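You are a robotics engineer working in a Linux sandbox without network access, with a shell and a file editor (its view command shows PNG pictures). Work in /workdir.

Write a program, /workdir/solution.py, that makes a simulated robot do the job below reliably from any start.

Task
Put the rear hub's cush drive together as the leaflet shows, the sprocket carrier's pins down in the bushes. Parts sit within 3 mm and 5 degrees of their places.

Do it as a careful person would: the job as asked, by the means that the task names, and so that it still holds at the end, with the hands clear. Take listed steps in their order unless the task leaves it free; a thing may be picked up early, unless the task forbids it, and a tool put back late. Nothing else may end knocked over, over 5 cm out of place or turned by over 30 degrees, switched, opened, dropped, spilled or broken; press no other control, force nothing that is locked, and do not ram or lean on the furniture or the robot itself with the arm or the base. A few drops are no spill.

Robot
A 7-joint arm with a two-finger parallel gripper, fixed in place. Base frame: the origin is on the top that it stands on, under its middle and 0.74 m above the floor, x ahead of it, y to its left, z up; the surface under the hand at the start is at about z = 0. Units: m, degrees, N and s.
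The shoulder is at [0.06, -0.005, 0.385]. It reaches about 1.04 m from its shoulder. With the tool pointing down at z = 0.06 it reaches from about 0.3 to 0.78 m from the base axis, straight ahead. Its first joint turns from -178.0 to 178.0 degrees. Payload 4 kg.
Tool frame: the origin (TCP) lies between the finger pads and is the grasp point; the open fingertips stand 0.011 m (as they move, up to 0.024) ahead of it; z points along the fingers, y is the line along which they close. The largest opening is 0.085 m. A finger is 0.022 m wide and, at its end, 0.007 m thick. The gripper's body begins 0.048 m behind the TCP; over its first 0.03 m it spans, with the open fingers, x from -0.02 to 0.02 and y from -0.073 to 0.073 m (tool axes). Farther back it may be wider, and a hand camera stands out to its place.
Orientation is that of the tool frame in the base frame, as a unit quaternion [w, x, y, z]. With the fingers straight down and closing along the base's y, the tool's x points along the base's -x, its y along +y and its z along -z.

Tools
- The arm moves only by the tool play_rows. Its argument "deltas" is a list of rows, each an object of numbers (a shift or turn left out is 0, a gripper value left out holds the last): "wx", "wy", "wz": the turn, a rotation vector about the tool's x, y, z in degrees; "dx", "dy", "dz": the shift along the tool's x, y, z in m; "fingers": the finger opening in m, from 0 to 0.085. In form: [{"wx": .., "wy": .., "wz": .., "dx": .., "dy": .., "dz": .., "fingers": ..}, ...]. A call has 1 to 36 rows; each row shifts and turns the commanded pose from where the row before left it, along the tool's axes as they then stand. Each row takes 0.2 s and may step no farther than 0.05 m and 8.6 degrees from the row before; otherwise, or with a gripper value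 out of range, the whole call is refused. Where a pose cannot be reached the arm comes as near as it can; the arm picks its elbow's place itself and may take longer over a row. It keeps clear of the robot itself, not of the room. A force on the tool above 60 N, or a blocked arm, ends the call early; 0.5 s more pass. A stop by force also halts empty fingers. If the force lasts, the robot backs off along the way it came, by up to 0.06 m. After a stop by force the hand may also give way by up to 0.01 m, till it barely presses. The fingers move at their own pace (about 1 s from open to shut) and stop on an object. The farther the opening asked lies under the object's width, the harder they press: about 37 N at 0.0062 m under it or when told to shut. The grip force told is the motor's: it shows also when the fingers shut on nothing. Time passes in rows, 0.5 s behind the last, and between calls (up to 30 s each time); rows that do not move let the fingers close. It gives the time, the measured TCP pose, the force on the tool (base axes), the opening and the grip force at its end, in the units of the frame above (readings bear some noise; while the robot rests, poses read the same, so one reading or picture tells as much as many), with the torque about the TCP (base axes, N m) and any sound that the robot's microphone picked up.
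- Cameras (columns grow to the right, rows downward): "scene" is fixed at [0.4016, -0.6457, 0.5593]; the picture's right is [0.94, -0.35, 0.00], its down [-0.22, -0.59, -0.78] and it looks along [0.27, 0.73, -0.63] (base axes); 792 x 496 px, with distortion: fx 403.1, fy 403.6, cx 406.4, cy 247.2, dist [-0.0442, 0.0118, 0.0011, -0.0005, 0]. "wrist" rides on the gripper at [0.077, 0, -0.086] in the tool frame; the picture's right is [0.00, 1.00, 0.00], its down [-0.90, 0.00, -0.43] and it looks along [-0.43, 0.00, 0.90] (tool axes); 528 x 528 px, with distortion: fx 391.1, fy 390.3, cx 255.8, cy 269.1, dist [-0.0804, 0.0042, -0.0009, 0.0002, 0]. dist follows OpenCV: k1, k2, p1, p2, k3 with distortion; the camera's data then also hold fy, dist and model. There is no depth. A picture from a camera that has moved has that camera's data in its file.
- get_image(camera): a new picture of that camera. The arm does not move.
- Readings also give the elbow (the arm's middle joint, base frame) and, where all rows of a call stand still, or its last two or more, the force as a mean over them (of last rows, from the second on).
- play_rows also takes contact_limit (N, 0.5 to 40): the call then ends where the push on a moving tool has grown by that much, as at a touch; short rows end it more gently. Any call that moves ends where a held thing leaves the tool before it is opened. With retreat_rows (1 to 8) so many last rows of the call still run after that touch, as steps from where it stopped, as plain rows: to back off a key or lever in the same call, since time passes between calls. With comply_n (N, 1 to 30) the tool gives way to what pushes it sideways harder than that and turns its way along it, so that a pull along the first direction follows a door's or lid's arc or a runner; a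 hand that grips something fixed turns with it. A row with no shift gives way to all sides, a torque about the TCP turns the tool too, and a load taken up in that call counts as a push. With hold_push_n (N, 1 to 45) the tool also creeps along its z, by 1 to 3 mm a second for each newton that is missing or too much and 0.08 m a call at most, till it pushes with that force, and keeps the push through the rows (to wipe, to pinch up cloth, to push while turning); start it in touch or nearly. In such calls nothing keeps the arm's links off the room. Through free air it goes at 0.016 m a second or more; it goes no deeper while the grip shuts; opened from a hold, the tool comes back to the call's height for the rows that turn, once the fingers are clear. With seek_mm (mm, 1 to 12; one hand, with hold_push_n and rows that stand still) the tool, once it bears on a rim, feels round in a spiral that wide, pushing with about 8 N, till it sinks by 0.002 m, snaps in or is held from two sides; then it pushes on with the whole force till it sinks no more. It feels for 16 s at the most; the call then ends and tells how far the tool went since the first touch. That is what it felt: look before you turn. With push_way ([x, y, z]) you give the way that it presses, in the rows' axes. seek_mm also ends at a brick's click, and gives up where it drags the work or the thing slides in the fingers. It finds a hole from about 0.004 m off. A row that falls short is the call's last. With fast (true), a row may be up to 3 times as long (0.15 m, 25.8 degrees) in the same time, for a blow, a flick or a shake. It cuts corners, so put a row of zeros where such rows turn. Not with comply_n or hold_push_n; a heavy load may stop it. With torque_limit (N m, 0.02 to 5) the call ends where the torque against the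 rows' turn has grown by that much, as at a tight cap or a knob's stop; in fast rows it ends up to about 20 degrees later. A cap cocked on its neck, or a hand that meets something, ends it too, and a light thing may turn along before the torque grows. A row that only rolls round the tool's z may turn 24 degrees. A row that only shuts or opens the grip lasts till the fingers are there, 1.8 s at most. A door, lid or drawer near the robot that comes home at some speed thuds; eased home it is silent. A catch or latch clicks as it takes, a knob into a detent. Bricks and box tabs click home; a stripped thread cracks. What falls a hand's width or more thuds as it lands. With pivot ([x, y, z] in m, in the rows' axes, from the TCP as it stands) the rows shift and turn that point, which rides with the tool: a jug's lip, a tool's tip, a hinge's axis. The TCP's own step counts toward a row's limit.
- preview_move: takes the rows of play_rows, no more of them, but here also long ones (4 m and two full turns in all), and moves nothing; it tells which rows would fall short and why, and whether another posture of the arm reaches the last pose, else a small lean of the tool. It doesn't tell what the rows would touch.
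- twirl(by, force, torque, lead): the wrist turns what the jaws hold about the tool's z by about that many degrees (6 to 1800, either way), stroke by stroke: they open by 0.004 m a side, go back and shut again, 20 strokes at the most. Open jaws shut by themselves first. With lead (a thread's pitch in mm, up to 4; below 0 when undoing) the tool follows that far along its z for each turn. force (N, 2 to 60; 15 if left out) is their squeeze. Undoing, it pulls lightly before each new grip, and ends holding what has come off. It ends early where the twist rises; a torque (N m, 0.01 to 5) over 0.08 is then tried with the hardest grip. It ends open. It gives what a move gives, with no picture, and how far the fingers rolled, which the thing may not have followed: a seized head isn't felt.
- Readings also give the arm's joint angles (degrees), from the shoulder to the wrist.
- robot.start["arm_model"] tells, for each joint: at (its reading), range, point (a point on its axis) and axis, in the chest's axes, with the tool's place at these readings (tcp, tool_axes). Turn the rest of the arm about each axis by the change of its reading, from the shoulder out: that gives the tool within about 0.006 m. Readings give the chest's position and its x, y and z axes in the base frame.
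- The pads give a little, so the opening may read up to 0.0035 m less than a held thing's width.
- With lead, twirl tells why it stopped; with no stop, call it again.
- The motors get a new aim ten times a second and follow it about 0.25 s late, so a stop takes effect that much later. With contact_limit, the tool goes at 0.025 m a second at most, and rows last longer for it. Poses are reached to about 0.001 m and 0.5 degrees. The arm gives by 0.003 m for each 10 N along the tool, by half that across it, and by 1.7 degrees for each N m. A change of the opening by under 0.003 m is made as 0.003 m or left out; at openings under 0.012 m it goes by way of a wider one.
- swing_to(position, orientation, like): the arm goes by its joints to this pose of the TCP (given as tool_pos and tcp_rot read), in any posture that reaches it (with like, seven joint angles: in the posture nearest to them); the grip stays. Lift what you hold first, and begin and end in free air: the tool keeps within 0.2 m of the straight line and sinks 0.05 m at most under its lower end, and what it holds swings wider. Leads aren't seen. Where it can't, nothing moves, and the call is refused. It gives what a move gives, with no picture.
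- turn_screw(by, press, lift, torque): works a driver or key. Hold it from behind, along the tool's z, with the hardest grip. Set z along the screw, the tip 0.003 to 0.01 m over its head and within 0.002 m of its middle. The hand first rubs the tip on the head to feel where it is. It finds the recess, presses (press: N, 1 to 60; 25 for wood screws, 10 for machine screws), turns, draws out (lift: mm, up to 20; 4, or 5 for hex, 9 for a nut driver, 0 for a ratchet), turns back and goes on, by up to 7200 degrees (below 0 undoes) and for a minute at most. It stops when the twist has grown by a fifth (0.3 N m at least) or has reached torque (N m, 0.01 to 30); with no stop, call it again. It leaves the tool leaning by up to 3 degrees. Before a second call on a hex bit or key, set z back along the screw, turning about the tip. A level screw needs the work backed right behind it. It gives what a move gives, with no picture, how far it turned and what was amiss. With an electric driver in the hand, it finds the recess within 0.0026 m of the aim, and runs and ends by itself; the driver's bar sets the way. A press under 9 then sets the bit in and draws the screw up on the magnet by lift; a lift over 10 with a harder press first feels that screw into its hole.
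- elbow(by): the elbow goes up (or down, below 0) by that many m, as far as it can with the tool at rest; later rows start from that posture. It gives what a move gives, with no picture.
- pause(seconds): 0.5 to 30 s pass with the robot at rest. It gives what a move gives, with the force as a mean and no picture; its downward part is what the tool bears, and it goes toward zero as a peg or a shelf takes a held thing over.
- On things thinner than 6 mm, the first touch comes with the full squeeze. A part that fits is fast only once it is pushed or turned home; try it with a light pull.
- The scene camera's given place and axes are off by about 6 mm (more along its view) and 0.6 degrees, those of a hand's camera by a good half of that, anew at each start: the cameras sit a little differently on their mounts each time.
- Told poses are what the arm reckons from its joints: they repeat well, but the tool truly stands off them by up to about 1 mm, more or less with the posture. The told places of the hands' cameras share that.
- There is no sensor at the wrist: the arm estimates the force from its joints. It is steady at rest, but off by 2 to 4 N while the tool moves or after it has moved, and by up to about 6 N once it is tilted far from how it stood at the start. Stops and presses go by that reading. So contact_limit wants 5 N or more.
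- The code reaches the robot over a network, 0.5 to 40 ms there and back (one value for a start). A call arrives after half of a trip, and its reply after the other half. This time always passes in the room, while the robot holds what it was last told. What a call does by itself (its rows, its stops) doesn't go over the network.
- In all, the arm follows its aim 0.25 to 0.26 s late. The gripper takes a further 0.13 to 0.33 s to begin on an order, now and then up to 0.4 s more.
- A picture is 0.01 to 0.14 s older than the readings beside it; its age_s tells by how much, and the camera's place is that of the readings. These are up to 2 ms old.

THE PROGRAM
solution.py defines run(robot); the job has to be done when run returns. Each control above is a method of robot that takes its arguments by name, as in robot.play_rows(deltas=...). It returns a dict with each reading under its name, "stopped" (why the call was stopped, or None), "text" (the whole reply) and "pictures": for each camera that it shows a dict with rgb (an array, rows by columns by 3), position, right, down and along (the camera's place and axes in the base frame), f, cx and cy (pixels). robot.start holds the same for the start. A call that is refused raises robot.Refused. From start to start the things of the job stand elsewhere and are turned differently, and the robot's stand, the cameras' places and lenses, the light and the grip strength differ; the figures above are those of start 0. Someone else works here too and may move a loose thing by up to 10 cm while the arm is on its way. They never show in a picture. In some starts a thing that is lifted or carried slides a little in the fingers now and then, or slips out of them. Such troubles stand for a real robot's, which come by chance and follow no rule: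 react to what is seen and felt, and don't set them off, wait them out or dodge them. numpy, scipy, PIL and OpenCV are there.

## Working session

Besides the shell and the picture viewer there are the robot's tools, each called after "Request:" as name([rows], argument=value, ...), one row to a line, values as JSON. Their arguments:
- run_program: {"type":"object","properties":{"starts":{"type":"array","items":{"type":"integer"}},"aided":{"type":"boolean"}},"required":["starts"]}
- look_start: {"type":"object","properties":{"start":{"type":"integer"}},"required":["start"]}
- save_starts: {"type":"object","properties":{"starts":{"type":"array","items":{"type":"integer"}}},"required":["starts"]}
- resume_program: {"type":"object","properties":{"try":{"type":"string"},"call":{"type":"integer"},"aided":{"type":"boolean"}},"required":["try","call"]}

Start 0 reads:
t: 0.0
tool_pos: [0.5145, 0.1756, 0.2715]
tcp_rot: [0.0, 0.0, 1.0, 0.0]
wrist_force: [0.0, 0.0, 0.0]
moment: [0.0, 0.0, 0.0]
width: 0.0853
gripper_force: 0.0
joint angles: [-2.7, 37.3, -39.2, 89.0, 25.5, 62.9, 137.5]
elbow: [0.3109, -0.0191, 0.722]
chest position: [-0.0, 0.0001, 0.3848]
chest axes: [[1.0, -0.0002, 0.0], [0.0002, 1.0, 0.0], [0.0, 0.0, 1.0]]
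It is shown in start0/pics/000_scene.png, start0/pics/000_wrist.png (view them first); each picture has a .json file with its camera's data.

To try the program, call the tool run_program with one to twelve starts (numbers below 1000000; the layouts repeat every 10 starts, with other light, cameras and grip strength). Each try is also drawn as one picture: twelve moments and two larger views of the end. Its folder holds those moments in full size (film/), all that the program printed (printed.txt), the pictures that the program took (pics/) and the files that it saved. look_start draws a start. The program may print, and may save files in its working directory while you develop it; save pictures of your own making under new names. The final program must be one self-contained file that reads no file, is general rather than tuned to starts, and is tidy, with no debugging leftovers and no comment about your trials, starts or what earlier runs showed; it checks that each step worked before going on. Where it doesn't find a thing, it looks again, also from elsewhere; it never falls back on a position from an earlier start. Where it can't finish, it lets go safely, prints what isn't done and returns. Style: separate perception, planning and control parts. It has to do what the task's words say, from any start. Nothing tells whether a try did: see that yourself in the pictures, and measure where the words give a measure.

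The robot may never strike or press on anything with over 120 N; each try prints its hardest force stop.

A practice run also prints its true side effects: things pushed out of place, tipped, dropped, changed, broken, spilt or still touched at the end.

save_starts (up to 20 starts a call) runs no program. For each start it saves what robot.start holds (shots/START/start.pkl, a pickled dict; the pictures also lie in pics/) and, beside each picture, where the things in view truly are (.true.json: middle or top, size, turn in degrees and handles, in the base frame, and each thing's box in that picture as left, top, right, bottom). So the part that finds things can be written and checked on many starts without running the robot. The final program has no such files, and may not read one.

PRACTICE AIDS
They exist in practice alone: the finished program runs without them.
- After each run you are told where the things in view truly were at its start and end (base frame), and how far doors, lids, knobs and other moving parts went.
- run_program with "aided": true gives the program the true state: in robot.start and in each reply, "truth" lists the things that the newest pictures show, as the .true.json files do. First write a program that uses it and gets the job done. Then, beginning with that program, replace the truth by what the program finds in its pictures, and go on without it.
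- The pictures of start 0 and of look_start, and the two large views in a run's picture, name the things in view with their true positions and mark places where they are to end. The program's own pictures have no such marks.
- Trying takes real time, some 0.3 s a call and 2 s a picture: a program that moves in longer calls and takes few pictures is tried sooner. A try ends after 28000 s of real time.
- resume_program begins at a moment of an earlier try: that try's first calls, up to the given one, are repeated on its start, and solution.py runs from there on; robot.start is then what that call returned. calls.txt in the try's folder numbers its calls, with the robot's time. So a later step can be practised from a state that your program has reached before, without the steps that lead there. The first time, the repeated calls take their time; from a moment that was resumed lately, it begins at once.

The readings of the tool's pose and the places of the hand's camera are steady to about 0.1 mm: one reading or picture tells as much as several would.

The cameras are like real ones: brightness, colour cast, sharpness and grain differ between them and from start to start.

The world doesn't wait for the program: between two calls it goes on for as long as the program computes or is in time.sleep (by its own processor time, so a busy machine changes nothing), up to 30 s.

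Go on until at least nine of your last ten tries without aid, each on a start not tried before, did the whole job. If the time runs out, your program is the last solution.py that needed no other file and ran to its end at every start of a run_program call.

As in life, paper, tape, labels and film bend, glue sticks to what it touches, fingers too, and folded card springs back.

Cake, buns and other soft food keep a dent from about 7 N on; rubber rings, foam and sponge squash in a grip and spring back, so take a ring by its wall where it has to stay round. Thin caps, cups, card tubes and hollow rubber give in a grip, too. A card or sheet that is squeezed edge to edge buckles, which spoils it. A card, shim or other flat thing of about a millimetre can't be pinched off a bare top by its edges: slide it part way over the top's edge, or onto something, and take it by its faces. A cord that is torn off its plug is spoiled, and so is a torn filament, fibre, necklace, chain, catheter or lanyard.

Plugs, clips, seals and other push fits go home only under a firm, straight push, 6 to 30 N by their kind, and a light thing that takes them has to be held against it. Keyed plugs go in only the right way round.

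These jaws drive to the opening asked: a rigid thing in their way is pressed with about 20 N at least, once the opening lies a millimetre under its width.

```bash
cd /workdir; ls -laR . | head -50; cat start0/pics/*.json; nproc; free -g; python3 -c "import cv2, scipy, numpy; print(cv2.__version__, scipy.__version__, numpy.__version__)"
```

```text
.:
total 16
drwxr-xr-x  4 agent agent 4096 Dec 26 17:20 .
drwxr-xr-x 22 root  root  4096 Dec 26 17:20 ..
drwxr-xr-x  2 agent agent 4096 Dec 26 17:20 pics
drwxr-xr-x  3 agent agent 4096 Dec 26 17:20 start0

./pics:
total 8
drwxr-xr-x 2 agent agent 4096 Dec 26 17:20 .
drwxr-xr-x 4 agent agent 4096 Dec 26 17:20 ..

./start0:
total 12
drwxr-xr-x 3 agent agent 4096 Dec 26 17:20 .
drwxr-xr-x 4 agent agent 4096 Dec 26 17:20 ..
drwxr-xr-x 2 agent agent 4096 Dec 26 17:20 pics

./start0/pics:
total 952
drwxr-xr-x 2 agent agent   4096 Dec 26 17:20 .
drwxr-xr-x 3 agent agent   4096 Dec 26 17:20 ..
-rw-r--r-- 1 agent agent    277 Jan  1  1970 000_scene.json
-rw-r--r-- 1 agent agent 584734 Jan  1  1970 000_scene.png
-rw-r--r-- 1 agent agent    272 Jan  1  1970 000_wrist.json
-rw-r--r-- 1 agent agent 369491 Jan  1  1970 000_wrist.png
{"position": [0.4016, -0.6457, 0.5593], "right": [0.9367, -0.3501, 0.0], "down": [-0.2199, -0.5885, -0.778], "along": [0.2724, 0.7288, -0.6282], "f": 403.1, "cx": 406.4, "cy": 247.2, "fy": 403.6, "dist": [-0.0442, 0.0118, 0.0011, -0.0005, 0], "model": "radial", "age_s": 0.099}{"position": [0.4385, 0.1748, 0.3583], "right": [0.0012, 1.0, -0.0002], "down": [0.9028, -0.0011, 0.43], "along": [0.43, -0.0007, -0.9028], "f": 391.1, "cx": 255.8, "cy": 269.1, "fy": 390.3, "dist": [-0.0804, 0.0042, -0.0009, 0.0002, 0], "model": "radial", "age_s": 0.044}2
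               total        used        free      shared  buff/cache   available
Mem:               3           0           3           0           0           3
Swap:              0           0           0
4.12.0 1.16.1 2.3.5
```

View /workdir/start0/pics/000_scene.png

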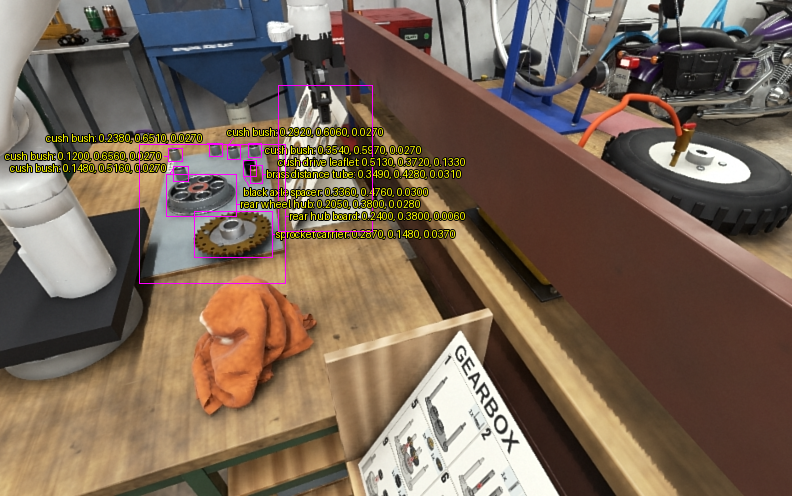

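View /workdir/start0/pics/000_wrist.png

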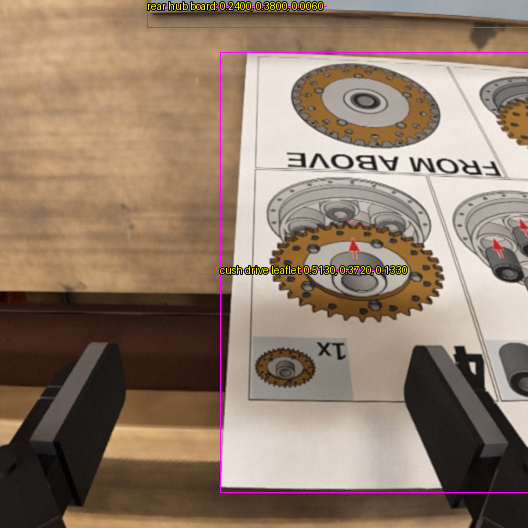

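Request:
save_starts(starts=[0,1,2,3,4,5,6,7,8,9])

```text
shots/0: start.pkl, pics/000_scene.true.json, pics/000_wrist.true.json
shots/1: start.pkl, pics/000_scene.true.json, pics/000_wrist.true.json
shots/2: start.pkl, pics/000_scene.true.json, pics/000_wrist.true.json
shots/3: start.pkl, pics/000_scene.true.json, pics/000_wrist.true.json
shots/4: start.pkl, pics/000_scene.true.json, pics/000_wrist.true.json
shots/5: start.pkl, pics/000_scene.true.json, pics/000_wrist.true.json
shots/6: start.pkl, pics/000_scene.true.json, pics/000_wrist.true.json
shots/7: start.pkl, pics/000_scene.true.json, pics/000_wrist.true.json
shots/8: start.pkl, pics/000_scene.true.json, pics/000_wrist.true.json
shots/9: start.pkl, pics/000_scene.true.json, pics/000_wrist.true.json
```

```bash
cd /workdir; ls -R shots/0; cat shots/0/pics/000_scene.true.json; echo; cat shots/0/pics/000_wrist.true.json; python3 -c "
import pickle
d=pickle.load(open('shots/0/start.pkl','rb'))
for k,v in d.items():
    if k=='pictures':
        for c,p in v.items():
            print(c,{a:(b if a!='rgb' else b.shape) for a,b in p.items()})
    else: print(k,v)
"
```

```text
shots/0:
pics
start.pkl

shots/0/pics:
000_scene.json
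000_scene.png
000_scene.true.json
000_wrist.json
000_wrist.png
000_wrist.true.json
{"time_s": 0.0, "things": [{"name": "brass distance tube", "centre": [0.349, 0.428, 0.031], "size": [0.026, 0.026, 0.038], "yaw": -15.0, "tilt": 0, "foot_top_z": [0.012, 0.05], "box": [250, 165, 262, 183]}, {"name": "cush bush", "centre": [0.292, 0.606, 0.027], "size": [0.03, 0.03, 0.03], "yaw": -107.0, "tilt": 0, "foot_top_z": [0.012, 0.042], "box": [227, 145, 240, 159]}, {"name": "cush bush", "centre": [0.12, 0.656, 0.027], "size": [0.03, 0.03, 0.03], "yaw": 82.0, "tilt": 0, "foot_top_z": [0.012, 0.042], "box": [168, 148, 182, 161]}, {"name": "cush bush", "centre": [0.238, 0.651, 0.027], "size": [0.03, 0.03, 0.03], "yaw": 81.0, "tilt": 0, "foot_top_z": [0.012, 0.042], "box": [209, 143, 222, 156]}, {"name": "cush bush", "centre": [0.148, 0.516, 0.027], "size": [0.03, 0.03, 0.03], "yaw": 43.0, "tilt": 0, "foot_top_z": [0.012, 0.042], "box": [173, 166, 188, 181]}, {"name": "cush bush", "centre": [0.354, 0.597, 0.027], "size": [0.03, 0.03, 0.03], "yaw": -16.0, "tilt": 0, "foot_top_z": [0.012, 0.042], "box": [248, 143, 261, 157]}, {"name": "sprocket carrier", "centre": [0.287, 0.148, 0.037], "size": [0.158, 0.158, 0.05], "yaw": -171.0, "tilt": 0, "foot_top_z": [0.012, 0.062], "box": [194, 211, 272, 257]}, {"name": "black axle spacer", "centre": [0.336, 0.476, 0.03], "size": [0.031, 0.031, 0.036], "yaw": -90.0, "tilt": 0, "foot_top_z": [0.012, 0.048], "box": [243, 160, 256, 176]}, {"name": "cush drive leaflet", "centre": [0.513, 0.372, 0.133], "size": [0.42, 0.193, 0.265], "yaw": -91.0, "tilt": 0, "foot_top_z": [0.0, 0.265], "box": [278, 85, 372, 231]}, {"name": "rear hub board", "centre": [0.24, 0.38, 0.006], "size": [0.58, 0.29, 0.012], "yaw": -90.0, "tilt": 0, "foot_top_z": [0.0, 0.012], "box":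 [139, 144, 285, 283]}, {"name": "rear wheel hub", "centre": [0.205, 0.38, 0.028], "size": [0.168, 0.168, 0.032], "yaw": -90.0, "tilt": 0, "foot_top_z": [0.012, 0.044], "box": [166, 174, 236, 216]}]}
{"time_s": 0.0, "things": [{"name": "brass distance tube", "centre": [0.349, 0.428, 0.031], "size": [0.026, 0.026, 0.038], "yaw": -15.0, "tilt": 0, "foot_top_z": [0.012, 0.05]}, {"name": "cush bush", "centre": [0.292, 0.606, 0.027], "size": [0.03, 0.03, 0.03], "yaw": -107.0, "tilt": 0, "foot_top_z": [0.012, 0.042]}, {"name": "cush bush", "centre": [0.12, 0.656, 0.027], "size": [0.03, 0.03, 0.03], "yaw": 82.0, "tilt": 0, "foot_top_z": [0.012, 0.042]}, {"name": "cush bush", "centre": [0.238, 0.651, 0.027], "size": [0.03, 0.03, 0.03], "yaw": 81.0, "tilt": 0, "foot_top_z": [0.012, 0.042]}, {"name": "cush bush", "centre": [0.148, 0.516, 0.027], "size": [0.03, 0.03, 0.03], "yaw": 43.0, "tilt": 0, "foot_top_z": [0.012, 0.042]}, {"name": "cush bush", "centre": [0.354, 0.597, 0.027], "size": [0.03, 0.03, 0.03], "yaw": -16.0, "tilt": 0, "foot_top_z": [0.012, 0.042]}, {"name": "sprocket carrier", "centre": [0.287, 0.148, 0.037], "size": [0.158, 0.158, 0.05], "yaw": -171.0, "tilt": 0, "foot_top_z": [0.012, 0.062]}, {"name": "black axle spacer", "centre": [0.336, 0.476, 0.03], "size": [0.031, 0.031, 0.036], "yaw": -90.0, "tilt": 0, "foot_top_z": [0.012, 0.048]}, {"name": "cush drive leaflet", "centre": [0.513, 0.372, 0.133], "size": [0.42, 0.193, 0.265], "yaw": -91.0, "tilt": 0, "foot_top_z": [0.0, 0.265], "box": [220, 52, 536, 492]}, {"name": "rear hub board", "centre": [0.24, 0.38, 0.006], "size": [0.58, 0.29, 0.012], "yaw": -90.0, "tilt": 0, "foot_top_z": [0.0, 0.012], "box": [147, -16, 533, 27]}, {"name": "rear wheel hub", "centre": [0.205, 0.38, 0.028], "size": [0.168, 0.168, 0.032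], "yaw": -90.0, "tilt": 0, "foot_top_z": [0.012, 0.044]}]}stopped None
text t: 0.0
tool_pos: [0.5145, 0.1756, 0.2715]
tcp_rot: [0.0, 0.0, 1.0, 0.0]
wrist_force: [0.0, 0.0, 0.0]
moment: [0.0, 0.0, 0.0]
width: 0.0853
gripper_force: 0.0
joint angles: [-2.7, 37.3, -39.2, 89.0, 25.5, 62.9, 137.5]
elbow: [0.3109, -0.0191, 0.722]
chest position: [-0.0, 0.0001, 0.3848]
chest axes: [[1.0, -0.0002, 0.0], [0.0002, 1.0, 0.0], [0.0, 0.0, 1.0]]
t 0.0
tool_pos [0.5145, 0.1756, 0.2715]
tcp_rot [0.0, 0.0, 1.0, 0.0]
wrist_force [0.0, 0.0, 0.0]
moment [0.0, 0.0, 0.0]
width 0.0853
gripper_force 0.0
joint angles [-2.7, 37.3, -39.2, 89.0, 25.5, 62.9, 137.5]
elbow [0.3109, -0.0191, 0.722]
chest position [-0.0, 0.0001, 0.3848]
chest axes [[1.0, -0.0002, 0.0], [0.0002, 1.0, 0.0], [0.0, 0.0, 1.0]]
scene {'position': array([ 0.4016, -0.6457,  0.5593]), 'right': array([ 0.9367, -0.3501,  0.    ]), 'down': array([-0.2199, -0.5885, -0.778 ]), 'along': array([ 0.2724,  0.7288, -0.6282]), 'f': 403.1, 'cx': 406.4, 'cy': 247.2, 'fy': 403.6, 'dist': array([-0.0442,  0.0118,  0.0011, -0.0005,  0.    ]), 'model': 'radial', 'age_s': 0.099, 'rgb': (496, 792, 3)}
wrist {'position': array([0.4385, 0.1748, 0.3583]), 'right': array([ 1.2e-03,  1.0e+00, -2.0e-04]), 'down': array([ 0.9028, -0.0011,  0.43  ]), 'along': array([ 4.300e-01, -7.000e-04, -9.028e-01]), 'f': 391.1, 'cx': 255.8, 'cy': 269.1, 'fy': 390.3, 'dist': array([-0.0804,  0.0042, -0.0009,  0.0002,  0.    ]), 'model': 'radial', 'age_s': 0.044, 'rgb': (528, 528, 3)}
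arm_model {'at': [-2.7, 37.31, -39.17, 88.99, 25.48, 62.89, 137.49], 'range': [[-175.0, 175.0], [-126.0, 126.0], [-175.0, 175.0], [2.0, 145.0], [-175.0, 175.0], [-117.0, 117.0], [-175.0, 175.0]], 'point': [[0.06, 0.0, -0.1283], [0.0597, -0.0054, 0.0], [0.1868, -0.0177, 0.1674], [0.3112, -0.0186, 0.3371], [0.4451, 0.1118, 0.2446], [0.5145, 0.1756, 0.1963], [0.5143, 0.1757, 0.0288]], 'axis': [[0.0, 0.0, 1.0], [0.047, 0.9989, 0.0], [-0.6055, 0.0285, -0.7953], [-0.4654, 0.798, 0.3829], [-0.6562, -0.6014, 0.4558], [-0.6756, 0.7372, 0.0], [0.0, 0.0001, 1.0]], 'slides': [False, False, False, False, False, False, False], 'tcp': [0.5143, 0.1757, -0.1132], 'tool_axes': [[-1.0, 0.0, 0.0], [0.0, 1.0, -0.0001], [0.0, -0.0001, -1.0]]}
```

```bash
cd /workdir; python3 -c "
import cv2,numpy as np
ims=[cv2.imread(f'shots/{i}/pics/000_scene.png') for i in range(10)]
print([i.shape for i in ims])
cv2.imwrite('pics/m1.png',np.vstack([np.hstack(ims[0:2]),np.hstack(ims[2:4])]))
cv2.imwrite('pics/m2.png',np.vstack([np.hstack(ims[4:6]),np.hstack(ims[6:8]),np.hstack(ims[8:10])]))
ims=[cv2.imread(f'shots/{i}/pics/000_wrist.png') for i in range(10)]
print([i.shape for i in ims])
cv2.imwrite('pics/m3.png',cv2.resize(np.vstack([np.hstack(ims[0:5]),np.hstack(ims[5:10])]),None,fx=.7,fy=.7))
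"
```

```text
[(496, 792, 3), (496, 792, 3), (496, 792, 3), (496, 792, 3), (496, 792, 3), (496, 792, 3), (496, 792, 3), (496, 792, 3), (496, 792, 3), (496, 792, 3)]
[(528, 528, 3), (528, 528, 3), (528, 528, 3), (528, 528, 3), (528, 528, 3), (528, 528, 3), (528, 528, 3), (528, 528, 3), (528, 528, 3), (528, 528, 3)]
```

View /workdir/pics/m1.png

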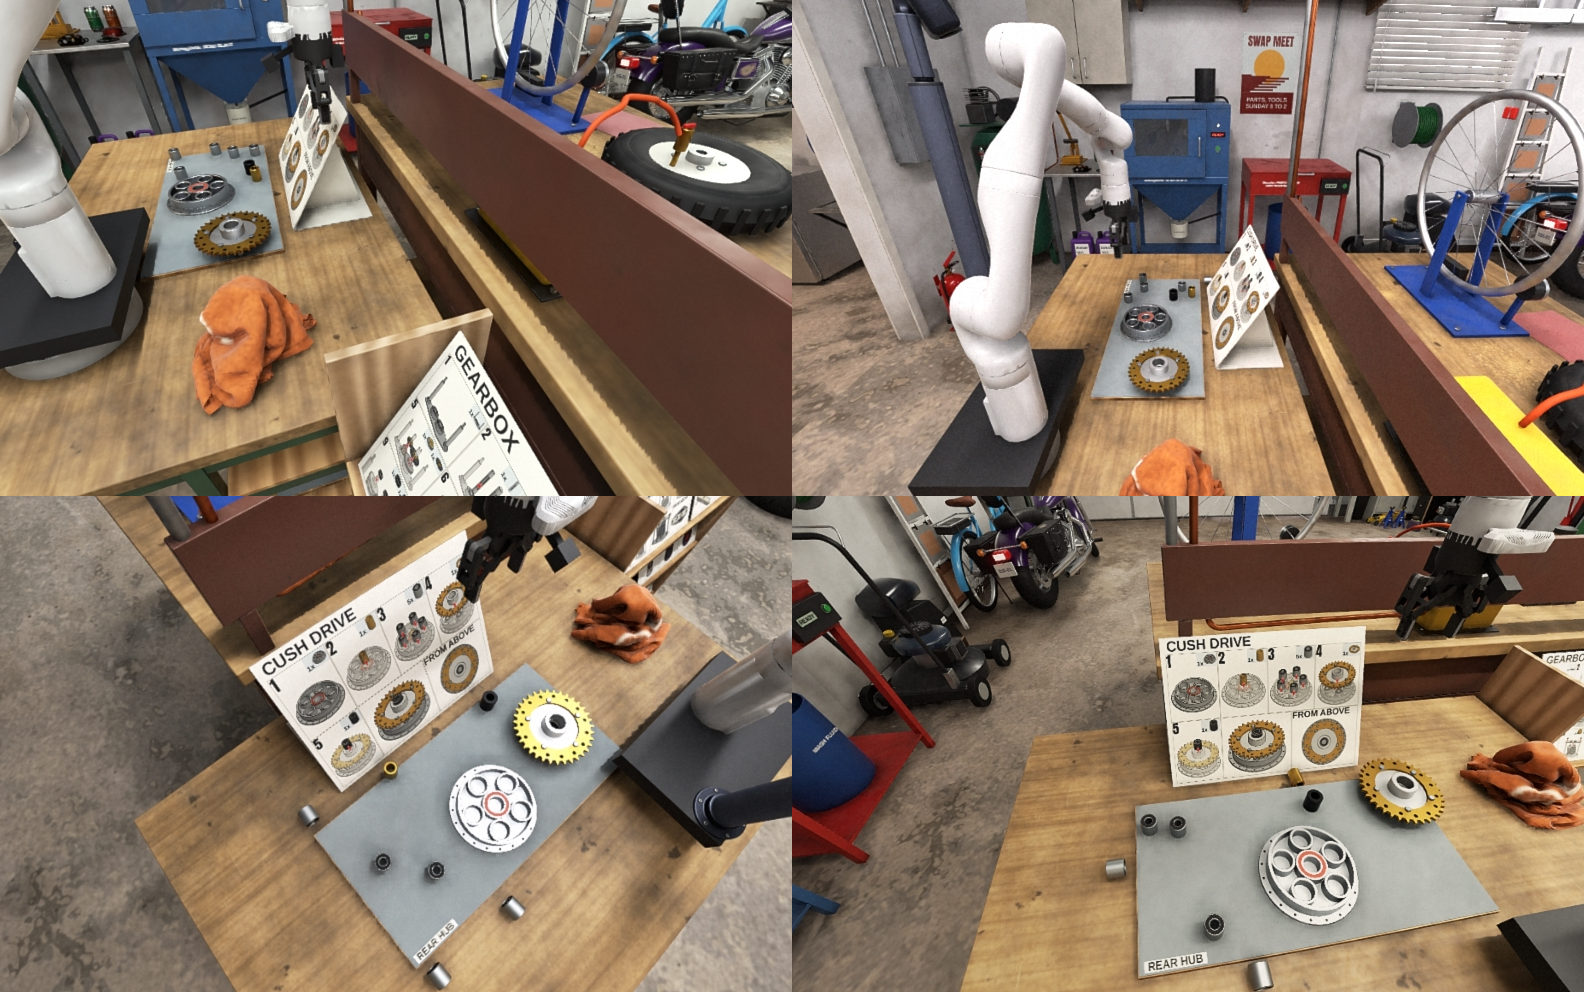

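View /workdir/pics/m2.png

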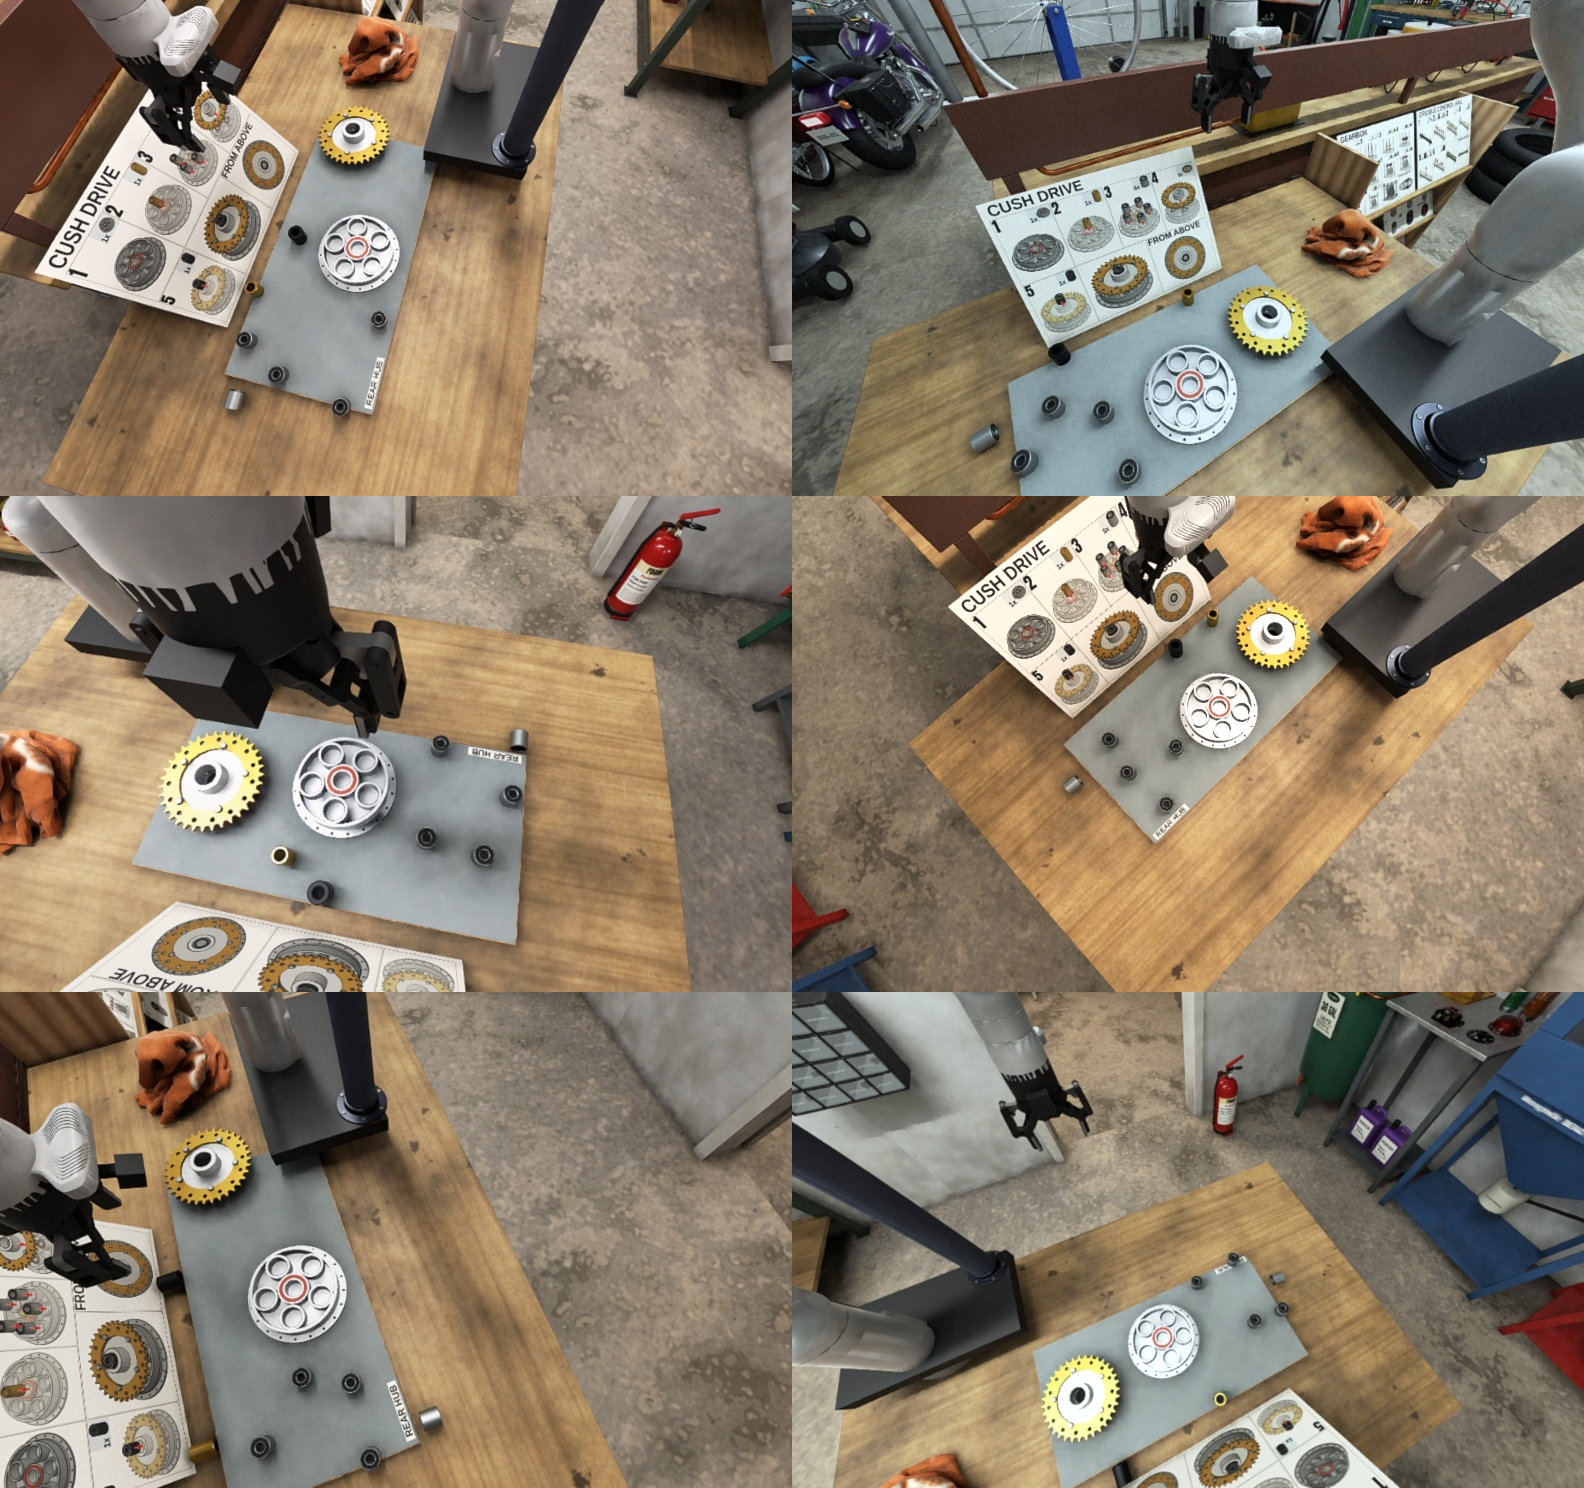

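View /workdir/pics/m3.png

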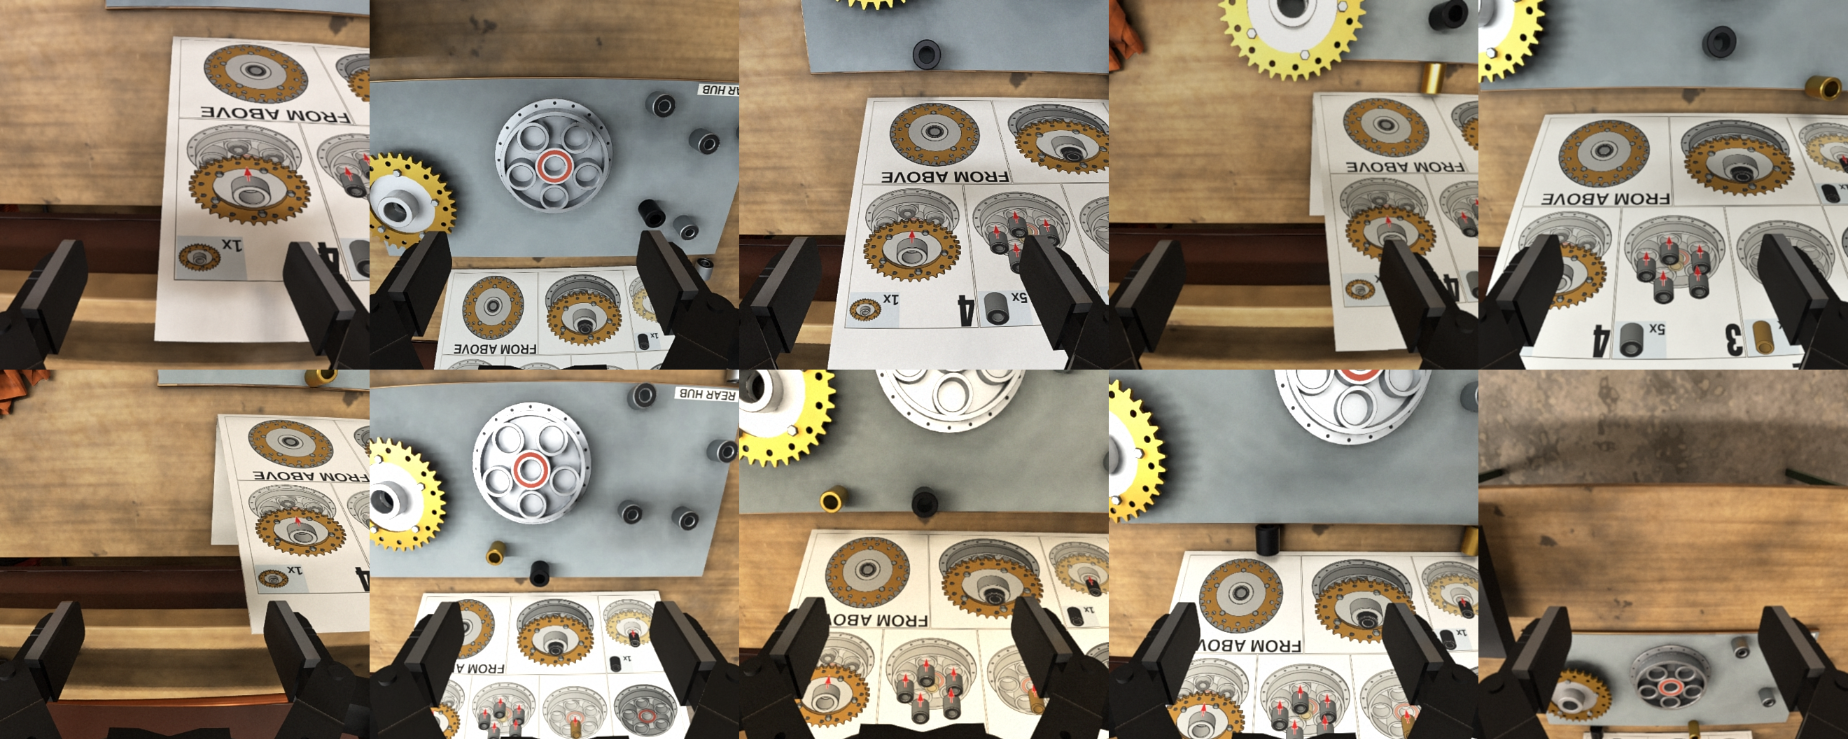

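```bash
cd /workdir; python3 -c "
import json,pickle
for i in range(10):
    d=pickle.load(open(f'shots/{i}/start.pkl','rb'))
    print('==',i,d['tool_pos'],d['tcp_rot'],d['joint angles'],d['chest position'],d['pictures']['scene']['position'],d['pictures']['scene']['f'],d['pictures']['wrist']['f'])
    for t in sorted(json.load(open(f'shots/{i}/pics/000_scene.true.json'))['things'],key=lambda t:t['name']):
        print('  ',t['name'],t['centre'],t['size'],t['yaw'],t['foot_top_z'])
"
```

```text
== 0 [0.5145, 0.1756, 0.2715] [0.0, 0.0, 1.0, 0.0] [-2.7, 37.3, -39.2, 89.0, 25.5, 62.9, 137.5] [-0.0, 0.0001, 0.3848] [ 0.4016 -0.6457  0.5593] 403.1 391.1
   black axle spacer [0.336, 0.476, 0.03] [0.031, 0.031, 0.036] -90.0 [0.012, 0.048]
   brass distance tube [0.349, 0.428, 0.031] [0.026, 0.026, 0.038] -15.0 [0.012, 0.05]
   cush bush [0.292, 0.606, 0.027] [0.03, 0.03, 0.03] -107.0 [0.012, 0.042]
   cush bush [0.12, 0.656, 0.027] [0.03, 0.03, 0.03] 82.0 [0.012, 0.042]
   cush bush [0.238, 0.651, 0.027] [0.03, 0.03, 0.03] 81.0 [0.012, 0.042]
   cush bush [0.148, 0.516, 0.027] [0.03, 0.03, 0.03] 43.0 [0.012, 0.042]
   cush bush [0.354, 0.597, 0.027] [0.03, 0.03, 0.03] -16.0 [0.012, 0.042]
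   cush drive leaflet [0.513, 0.372, 0.133] [0.42, 0.193, 0.265] -91.0 [0.0, 0.265]
   rear hub board [0.24, 0.38, 0.006] [0.58, 0.29, 0.012] -90.0 [0.0, 0.012]
   rear wheel hub [0.205, 0.38, 0.028] [0.168, 0.168, 0.032] -90.0 [0.012, 0.044]
   sprocket carrier [0.287, 0.148, 0.037] [0.158, 0.158, 0.05] -171.0 [0.012, 0.062]
== 1 [0.2016, 0.4184, 0.295] [0.0, 0.0, 1.0, 0.001] [65.5, 24.6, -8.0, 97.0, 3.9, 58.6, 105.2] [-0.0001, 0.0, 0.3847] [ 0.4001 -0.4947  0.7206] 352.5 391.1
   black axle spacer [0.336, 0.578, 0.03] [0.031, 0.031, 0.036] -8.0 [0.012, 0.048]
   brass distance tube [0.402, 0.596, 0.031] [0.026, 0.026, 0.038] -109.0 [0.012, 0.05]
   cush bush [0.224, 0.635, 0.027] [0.03, 0.03, 0.03] -112.0 [0.012, 0.042]
   cush bush [0.465, 0.703, 0.015] [0.03, 0.03, 0.03] -88.0 [-0.005, 0.035]
   cush bush [0.211, 0.704, 0.027] [0.03, 0.03, 0.03] -132.0 [0.012, 0.042]
   cush bush [0.176, 0.565, 0.027] [0.03, 0.03, 0.03] 112.0 [0.012, 0.042]
   cush bush [0.365, 0.64, 0.027] [0.03, 0.03, 0.03] -90.0 [0.012, 0.042]
   cush drive leaflet [0.56, 0.456, 0.133] [0.42, 0.193, 0.265] -89.0 [0.0, 0.265]
   rear hub board [0.29, 0.43, 0.006] [0.58, 0.29, 0.012] -90.0 [0.0, 0.012]
   rear wheel hub [0.255, 0.43, 0.028] [0.168, 0.168, 0.032] -90.0 [0.012, 0.044]
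   sprocket carrier [0.315, 0.209, 0.037] [0.158, 0.158, 0.05] -172.0 [0.012, 0.062]
== 2 [0.4453, 0.2747, 0.2936] [0.001, 0.0, 1.0, 0.0] [25.3, 29.2, -15.3, 90.6, 8.5, 61.3, 137.2] [0.0, 0.0, 0.3847] [0.2216 0.6486 0.7175] 370.4 391.1
   black axle spacer [0.366, 0.285, 0.03] [0.031, 0.031, 0.036] -126.0 [0.012, 0.048]
   brass distance tube [0.382, 0.534, 0.031] [0.026, 0.026, 0.038] 87.0 [0.012, 0.05]
   cush bush [0.057, 0.529, 0.015] [0.03, 0.03, 0.03] 93.0 [-0.006, 0.036]
   cush bush [0.066, 0.696, 0.015] [0.03, 0.03, 0.03] -89.0 [-0.005, 0.035]
   cush bush [0.419, 0.704, 0.015] [0.03, 0.03, 0.03] 87.0 [-0.005, 0.035]
   cush bush [0.192, 0.59, 0.027] [0.03, 0.03, 0.03] 101.0 [0.012, 0.042]
   cush bush [0.263, 0.651, 0.027] [0.03, 0.03, 0.03] 27.0 [0.012, 0.042]
   cush drive leaflet [0.513, 0.42, 0.133] [0.42, 0.193, 0.265] -90.0 [0.0, 0.265]
   rear hub board [0.24, 0.43, 0.006] [0.58, 0.29, 0.012] -90.0 [0.0, 0.012]
   rear wheel hub [0.205, 0.43, 0.028] [0.168, 0.168, 0.032] -90.0 [0.012, 0.044]
   sprocket carrier [0.24, 0.23, 0.037] [0.158, 0.158, 0.05] -90.0 [0.012, 0.062]
== 3 [0.5117, 0.1827, 0.3069] [0.0, 0.0, 1.0, 0.0] [-2.0, 34.9, -39.7, 85.7, 23.2, 67.9, 138.5] [-0.0002, -0.0, 0.385] [0.0541 0.6494 0.5589] 322.7 391.1
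   black axle spacer [0.382, 0.373, 0.03] [0.031, 0.031, 0.036] 25.0 [0.012, 0.048]
   brass distance tube [0.454, 0.377, 0.013] [0.026, 0.026, 0.038] 90.0 [-0.002, 0.028]
   cush bush [0.308, 0.753, 0.015] [0.03, 0.03, 0.03] -179.0 [-0.002, 0.032]
   cush bush [0.191, 0.604, 0.027] [0.03, 0.03, 0.03] -117.0 [0.012, 0.042]
   cush bush [0.377, 0.692, 0.027] [0.03, 0.03, 0.03] 123.0 [0.012, 0.042]
   cush bush [0.123, 0.55, 0.015] [0.03, 0.03, 0.03] 90.0 [-0.005, 0.035]
   cush bush [0.365, 0.64, 0.027] [0.03, 0.03, 0.03] -90.0 [0.012, 0.042]
   cush drive leaflet [0.571, 0.43, 0.133] [0.42, 0.193, 0.265] -90.0 [0.0, 0.265]Traceback (most recent call last):
  File "<string>", line 7, in <module>
    print('  ',t['name'],t['centre'],t['size'],t['yaw'],t['foot_top_z'])
                                     ~^^^^^^^^
KeyError: 'size'
```

```bash
cd /workdir; python3 -c "
import json,pickle
for i in range(3,10):
    d=pickle.load(open(f'shots/{i}/start.pkl','rb'))
    print('==',i,d['tool_pos'],d['tcp_rot'],d['joint angles'],d['pictures']['scene']['position'],d['pictures']['scene']['f'],d['pictures']['wrist']['f'])
    for t in sorted(json.load(open(f'shots/{i}/pics/000_scene.true.json'))['things'],key=lambda t:t['name']):
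        if 'size' in t: print('  ',t['name'],t['centre'],t['yaw'],t['tilt'],t['foot_top_z'], {k:v for k,v in t.items() if k not in ('name','centre','yaw','tilt','foot_top_z','size','box')} or '')
        else: print('  ',t)
"
python3 -c "
import cv2
im=cv2.imread('/workdir/shots/3/pics/000_scene.png')[120:310,350:590]
cv2.imwrite('/workdir/pics/leaf.png',cv2.resize(im,None,fx=5,fy=5,interpolation=cv2.INTER_CUBIC))"
```

```text
== 3 [0.5117, 0.1827, 0.3069] [0.0, 0.0, 1.0, 0.0] [-2.0, 34.9, -39.7, 85.7, 23.2, 67.9, 138.5] [0.0541 0.6494 0.5589] 322.7 391.1
   black axle spacer [0.382, 0.373, 0.03] 25.0 0 [0.012, 0.048] 
   brass distance tube [0.454, 0.377, 0.013] 90.0 90 [-0.002, 0.028] 
   cush bush [0.308, 0.753, 0.015] -179.0 90 [-0.002, 0.032] 
   cush bush [0.191, 0.604, 0.027] -117.0 0 [0.012, 0.042] 
   cush bush [0.377, 0.692, 0.027] 123.0 0 [0.012, 0.042] 
   cush bush [0.123, 0.55, 0.015] 90.0 90 [-0.005, 0.035] 
   cush bush [0.365, 0.64, 0.027] -90.0 0 [0.012, 0.042] 
   cush drive leaflet [0.571, 0.43, 0.133] -90.0 0 [0.0, 0.265] 
   {'name': 'orange t-shirt', 'centre': [0.353, -0.102, 0.035], 'corners': [[0.453, -0.13, 0.006], [0.416, 0.0, 0.007], [0.268, -0.064, 0.01], [0.285, -0.211, 0.004]], 'top_z': 0.128, 'own_corners': [[0.348, -0.183, 0.002], [0.33, -0.107, 0.001], [0.451, -0.086, 0.001], [0.28, -0.163, 0.003]], 'lies_open': 0.17, 'neck': [0.406, -0.01, 0.002], 'box': [667, 245, 805, 334]}
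   rear hub board [0.29, 0.43, 0.006] -90.0 0 [0.0, 0.012] 
   sprocket carrier [0.377, 0.191, 0.037] 177.0 0 [0.012, 0.062] 
== 4 [0.4271, 0.3631, 0.2782] [0.0, 0.0, 1.0, 0.0] [39.7, 34.7, -8.0, 82.8, 5.1, 62.8, 131.4] [0.0505 0.648  0.7175] 358.5 391.1
   black axle spacer [0.335, 0.429, 0.03] 63.0 0 [0.012, 0.048] 
   brass distance tube [0.379, 0.557, 0.031] 23.0 0 [0.012, 0.05] 
   cush bush [0.127, 0.555, 0.027] -5.0 0 [0.012, 0.042] 
   cush bush [0.152, 0.717, 0.027] -65.0 0 [0.012, 0.042] 
   cush bush [0.278, 0.694, 0.027] 38.0 0 [0.012, 0.042] 
   cush bush [0.345, 0.755, 0.015] 3.0 90 [-0.002, 0.032] 
   cush bush [0.358, 0.651, 0.027] 167.0 0 [0.012, 0.042] 
   cush drive leaflet [0.512, 0.428, 0.133] -90.0 0 [0.0, 0.265] 
   rear hub board [0.24, 0.43, 0.006] -90.0 0 [0.0, 0.012] 
   rear wheel hub [0.205, 0.43, 0.028] -90.0 0 [0.012, 0.044] 
   sprocket carrier [0.291, 0.168, 0.037] -107.0 0 [0.012, 0.062] 
== 5 [0.5177, 0.165, 0.3243] [0.0, 0.001, 1.0, 0.0] [-8.0, 35.9, -47.4, 83.9, 27.1, 72.0, 137.6] [0.0535 0.498  0.5588] 285.0 391.1
   black axle spacer [0.38, 0.617, 0.03] -45.0 0 [0.012, 0.048] 
   brass distance tube [0.371, 0.343, 0.031] -37.0 0 [0.012, 0.05] 
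   cush bush [0.242, 0.575, 0.027] 162.0 0 [0.012, 0.042] 
   cush bush [0.145, 0.566, 0.027] 149.0 0 [0.012, 0.042] 
   cush bush [0.235, 0.702, 0.027] 93.0 0 [0.012, 0.042] 
   cush bush [0.306, 0.759, 0.015] -177.0 90 [-0.002, 0.032] 
   cush bush [0.292, 0.647, 0.027] 66.0 0 [0.012, 0.042] 
   cush drive leaflet [0.517, 0.43, 0.133] -90.0 0 [0.0, 0.265] 
   {'name': 'orange t-shirt', 'centre': [0.303, -0.102, 0.035], 'corners': [[0.403, -0.13, 0.006], [0.366, 0.0, 0.007], [0.218, -0.064, 0.01], [0.235, -0.211, 0.004]], 'top_z': 0.128, 'own_corners': [[0.298, -0.183, 0.002], [0.28, -0.107, 0.001], [0.401, -0.086, 0.001], [0.23, -0.163, 0.003]], 'lies_open': 0.17, 'neck': [0.356, -0.01, 0.002], 'box': [509, 208, 603, 278]}
   sprocket carrier [0.24, 0.23, 0.037] -90.0 0 [0.012, 0.062] 
== 6 [0.2839, 0.4068, 0.3274] [0.0, 0.001, 1.0, 0.0] [56.7, 25.3, -6.5, 89.1, 3.0, 65.8, 116.2] [0.3978 0.4996 0.5576] 345.3 391.1
   black axle spacer [0.416, 0.389, 0.03] 141.0 0 [0.012, 0.048] 
   brass distance tube [0.379, 0.323, 0.031] -134.0 0 [0.012, 0.05] 
   cush bush [0.165, 0.521, 0.027] -126.0 0 [0.012, 0.042] 
   cush bush [0.124, 0.654, 0.015] 89.0 90 [-0.002, 0.032] 
   cush bush [0.228, 0.642, 0.027] -9.0 0 [0.012, 0.042] 
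   cush bush [0.325, 0.607, 0.027] 107.0 0 [0.012, 0.042] 
   cush bush [0.316, 0.522, 0.027] 106.0 0 [0.012, 0.042] 
   cush drive leaflet [0.564, 0.389, 0.133] -89.0 0 [0.0, 0.265] 
   rear hub board [0.29, 0.38, 0.006] -90.0 0 [0.0, 0.012] 
   rear wheel hub [0.255, 0.38, 0.028] -90.0 0 [0.012, 0.044] 
   sprocket carrier [0.29, 0.18, 0.037] -90.0 0 [0.012, 0.062] 
== 7 [0.3123, 0.4445, 0.2672] [0.0, 0.0, 1.0, 0.0] [55.3, 34.9, -8.1, 84.9, 5.3, 60.6, 115.4] [0.0507 0.6493 0.7173] 339.6 391.1
   black axle spacer [0.316, 0.452, 0.03] -80.0 0 [0.012, 0.048] 
   brass distance tube [0.311, 0.344, 0.031] 32.0 0 [0.012, 0.05] 
   cush bush [0.189, 0.709, 0.027] 78.0 0 [0.012, 0.042] 
   cush bush [0.088, 0.695, 0.027] 150.0 0 [0.012, 0.042] 
   cush bush [0.158, 0.602, 0.027] -178.0 0 [0.012, 0.042] 
   cush bush [0.254, 0.809, 0.015] -3.0 90 [-0.002, 0.032] 
   cush bush [0.265, 0.69, 0.027] -90.0 0 [0.012, 0.042] 
   cush drive leaflet [0.459, 0.507, 0.133] -91.0 0 [0.0, 0.265] 
   rear hub board [0.19, 0.48, 0.006] -90.0 0 [0.0, 0.012] 
   rear wheel hub [0.155, 0.48, 0.028] -90.0 0 [0.012, 0.044] 
   sprocket carrier [0.19, 0.28, 0.037] -90.0 0 [0.012, 0.062] 
== 8 [0.3023, 0.3632, 0.2576] [0.0, 0.001, 1.0, 0.001] [49.3, 27.2, -9.7, 101.1, 5.6, 52.1, 118.6] [0.0492 0.648  0.7176] 423.3 391.1
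   black axle spacer [0.354, 0.335, 0.015] 89.0 90 [-0.006, 0.037] 
   brass distance tube [0.354, 0.614, 0.013] 90.0 90 [-0.005, 0.031] 
   cush bush [0.019, 0.692, 0.015] 88.0 90 [-0.002, 0.032] 
   cush bush [0.182, 0.567, 0.027] -55.0 0 [0.012, 0.042] 
   cush bush [0.121, 0.71, 0.027] -111.0 0 [0.012, 0.042] 
   cush bush [0.114, 0.601, 0.027] -25.0 0 [0.012, 0.042] 
   cush bush [0.265, 0.64, 0.027] -90.0 0 [0.012, 0.042] 
   cush drive leaflet [0.472, 0.43, 0.133] -90.0 0 [0.0, 0.265] 
   rear hub board [0.19, 0.43, 0.006] -90.0 0 [0.0, 0.012] 
   rear wheel hub [0.155, 0.43, 0.028] -90.0 0 [0.012, 0.044] 
   sprocket carrier [0.242, 0.151, 0.036] 106.0 2 [0.007, 0.066] 
== 9 [-0.1244, 0.4542, 0.3247] [0.0, 0.0, 1.0, 0.0] [97.6, 30.5, -23.1, 83.6, 12.4, 68.3, 57.6] [0.3975 0.5012 0.7179] 285.4 391.1
   black axle spacer [0.454, 0.307, 0.015] 89.0 90 [-0.005, 0.036] 
   brass distance tube [0.422, 0.539, 0.031] 18.0 0 [0.012, 0.05] 
   cush bush [0.244, 0.807, 0.015] -4.0 90 [-0.002, 0.032] 
   cush bush [0.167, 0.609, 0.027] 119.0 0 [0.012, 0.042] 
   cush bush [0.319, 0.765, 0.027] 177.0 0 [0.012, 0.042] 
   cush bush [0.151, 0.723, 0.027] -162.0 0 [0.012, 0.042] 
   cush bush [0.314, 0.69, 0.027] -103.0 0 [0.012, 0.042] 
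   sprocket carrier [0.29, 0.28, 0.037] -90.0 0 [0.012, 0.062] 
```

View /workdir/pics/leaf.png

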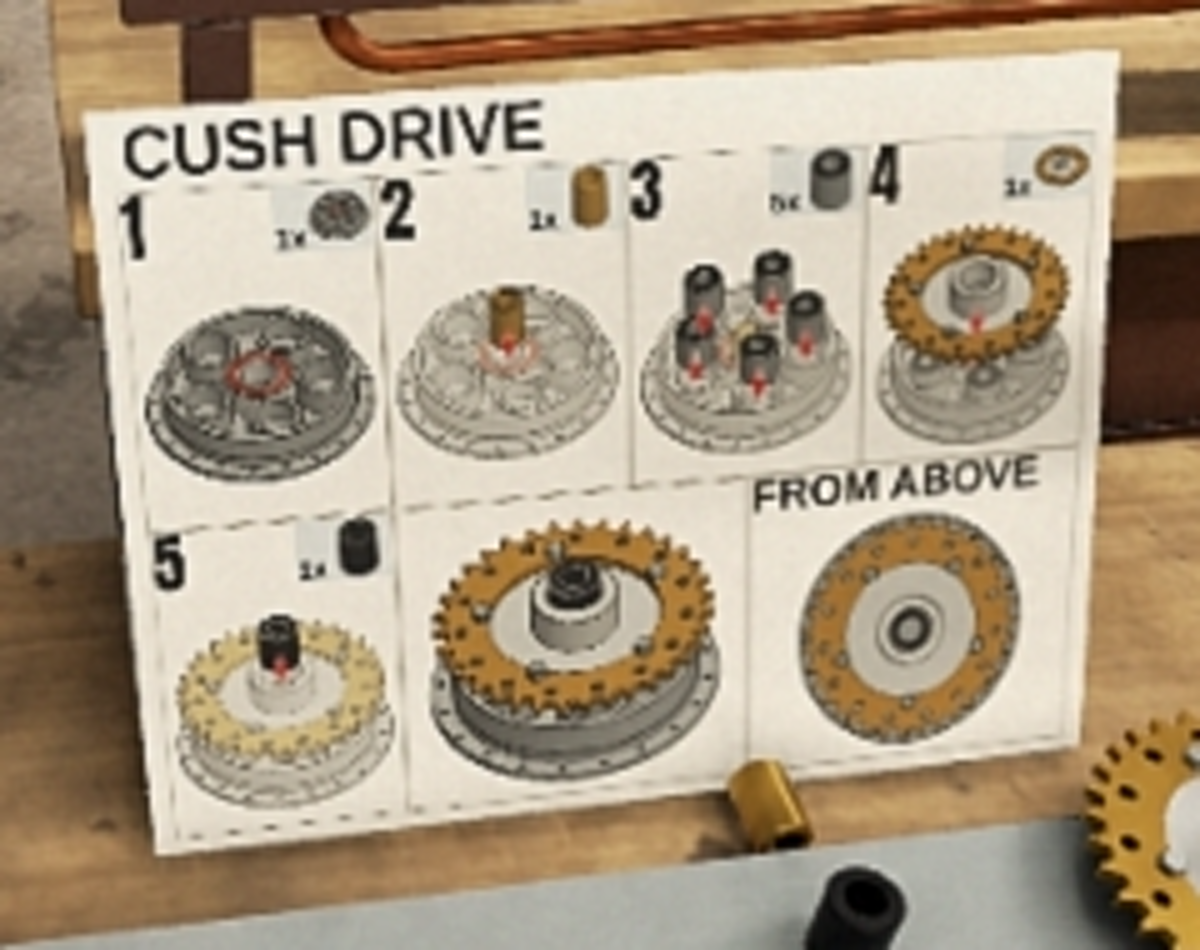

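Request:
look_start(start=8)

```text
t: 0.0
tool_pos: [0.3023, 0.3632, 0.2576]
tcp_rot: [0.0, 0.001, 1.0, 0.001]
wrist_force: [0.0, 0.0, 0.0]
moment: [0.0, 0.0, 0.0]
width: 0.0853
gripper_force: 0.0
joint angles: [49.3, 27.2, -9.7, 101.1, 5.6, 52.1, 118.6]
elbow: [0.189, 0.1407, 0.76]
chest position: [0.0001, 0.0001, 0.3848]
chest axes: [[1.0, -0.0002, 0.0], [0.0002, 1.0, 0.0], [0.0, 0.0, 1.0]]
pictures: runs/002_start8/pics/000_scene.png, runs/002_start8/pics/000_wrist.png
```

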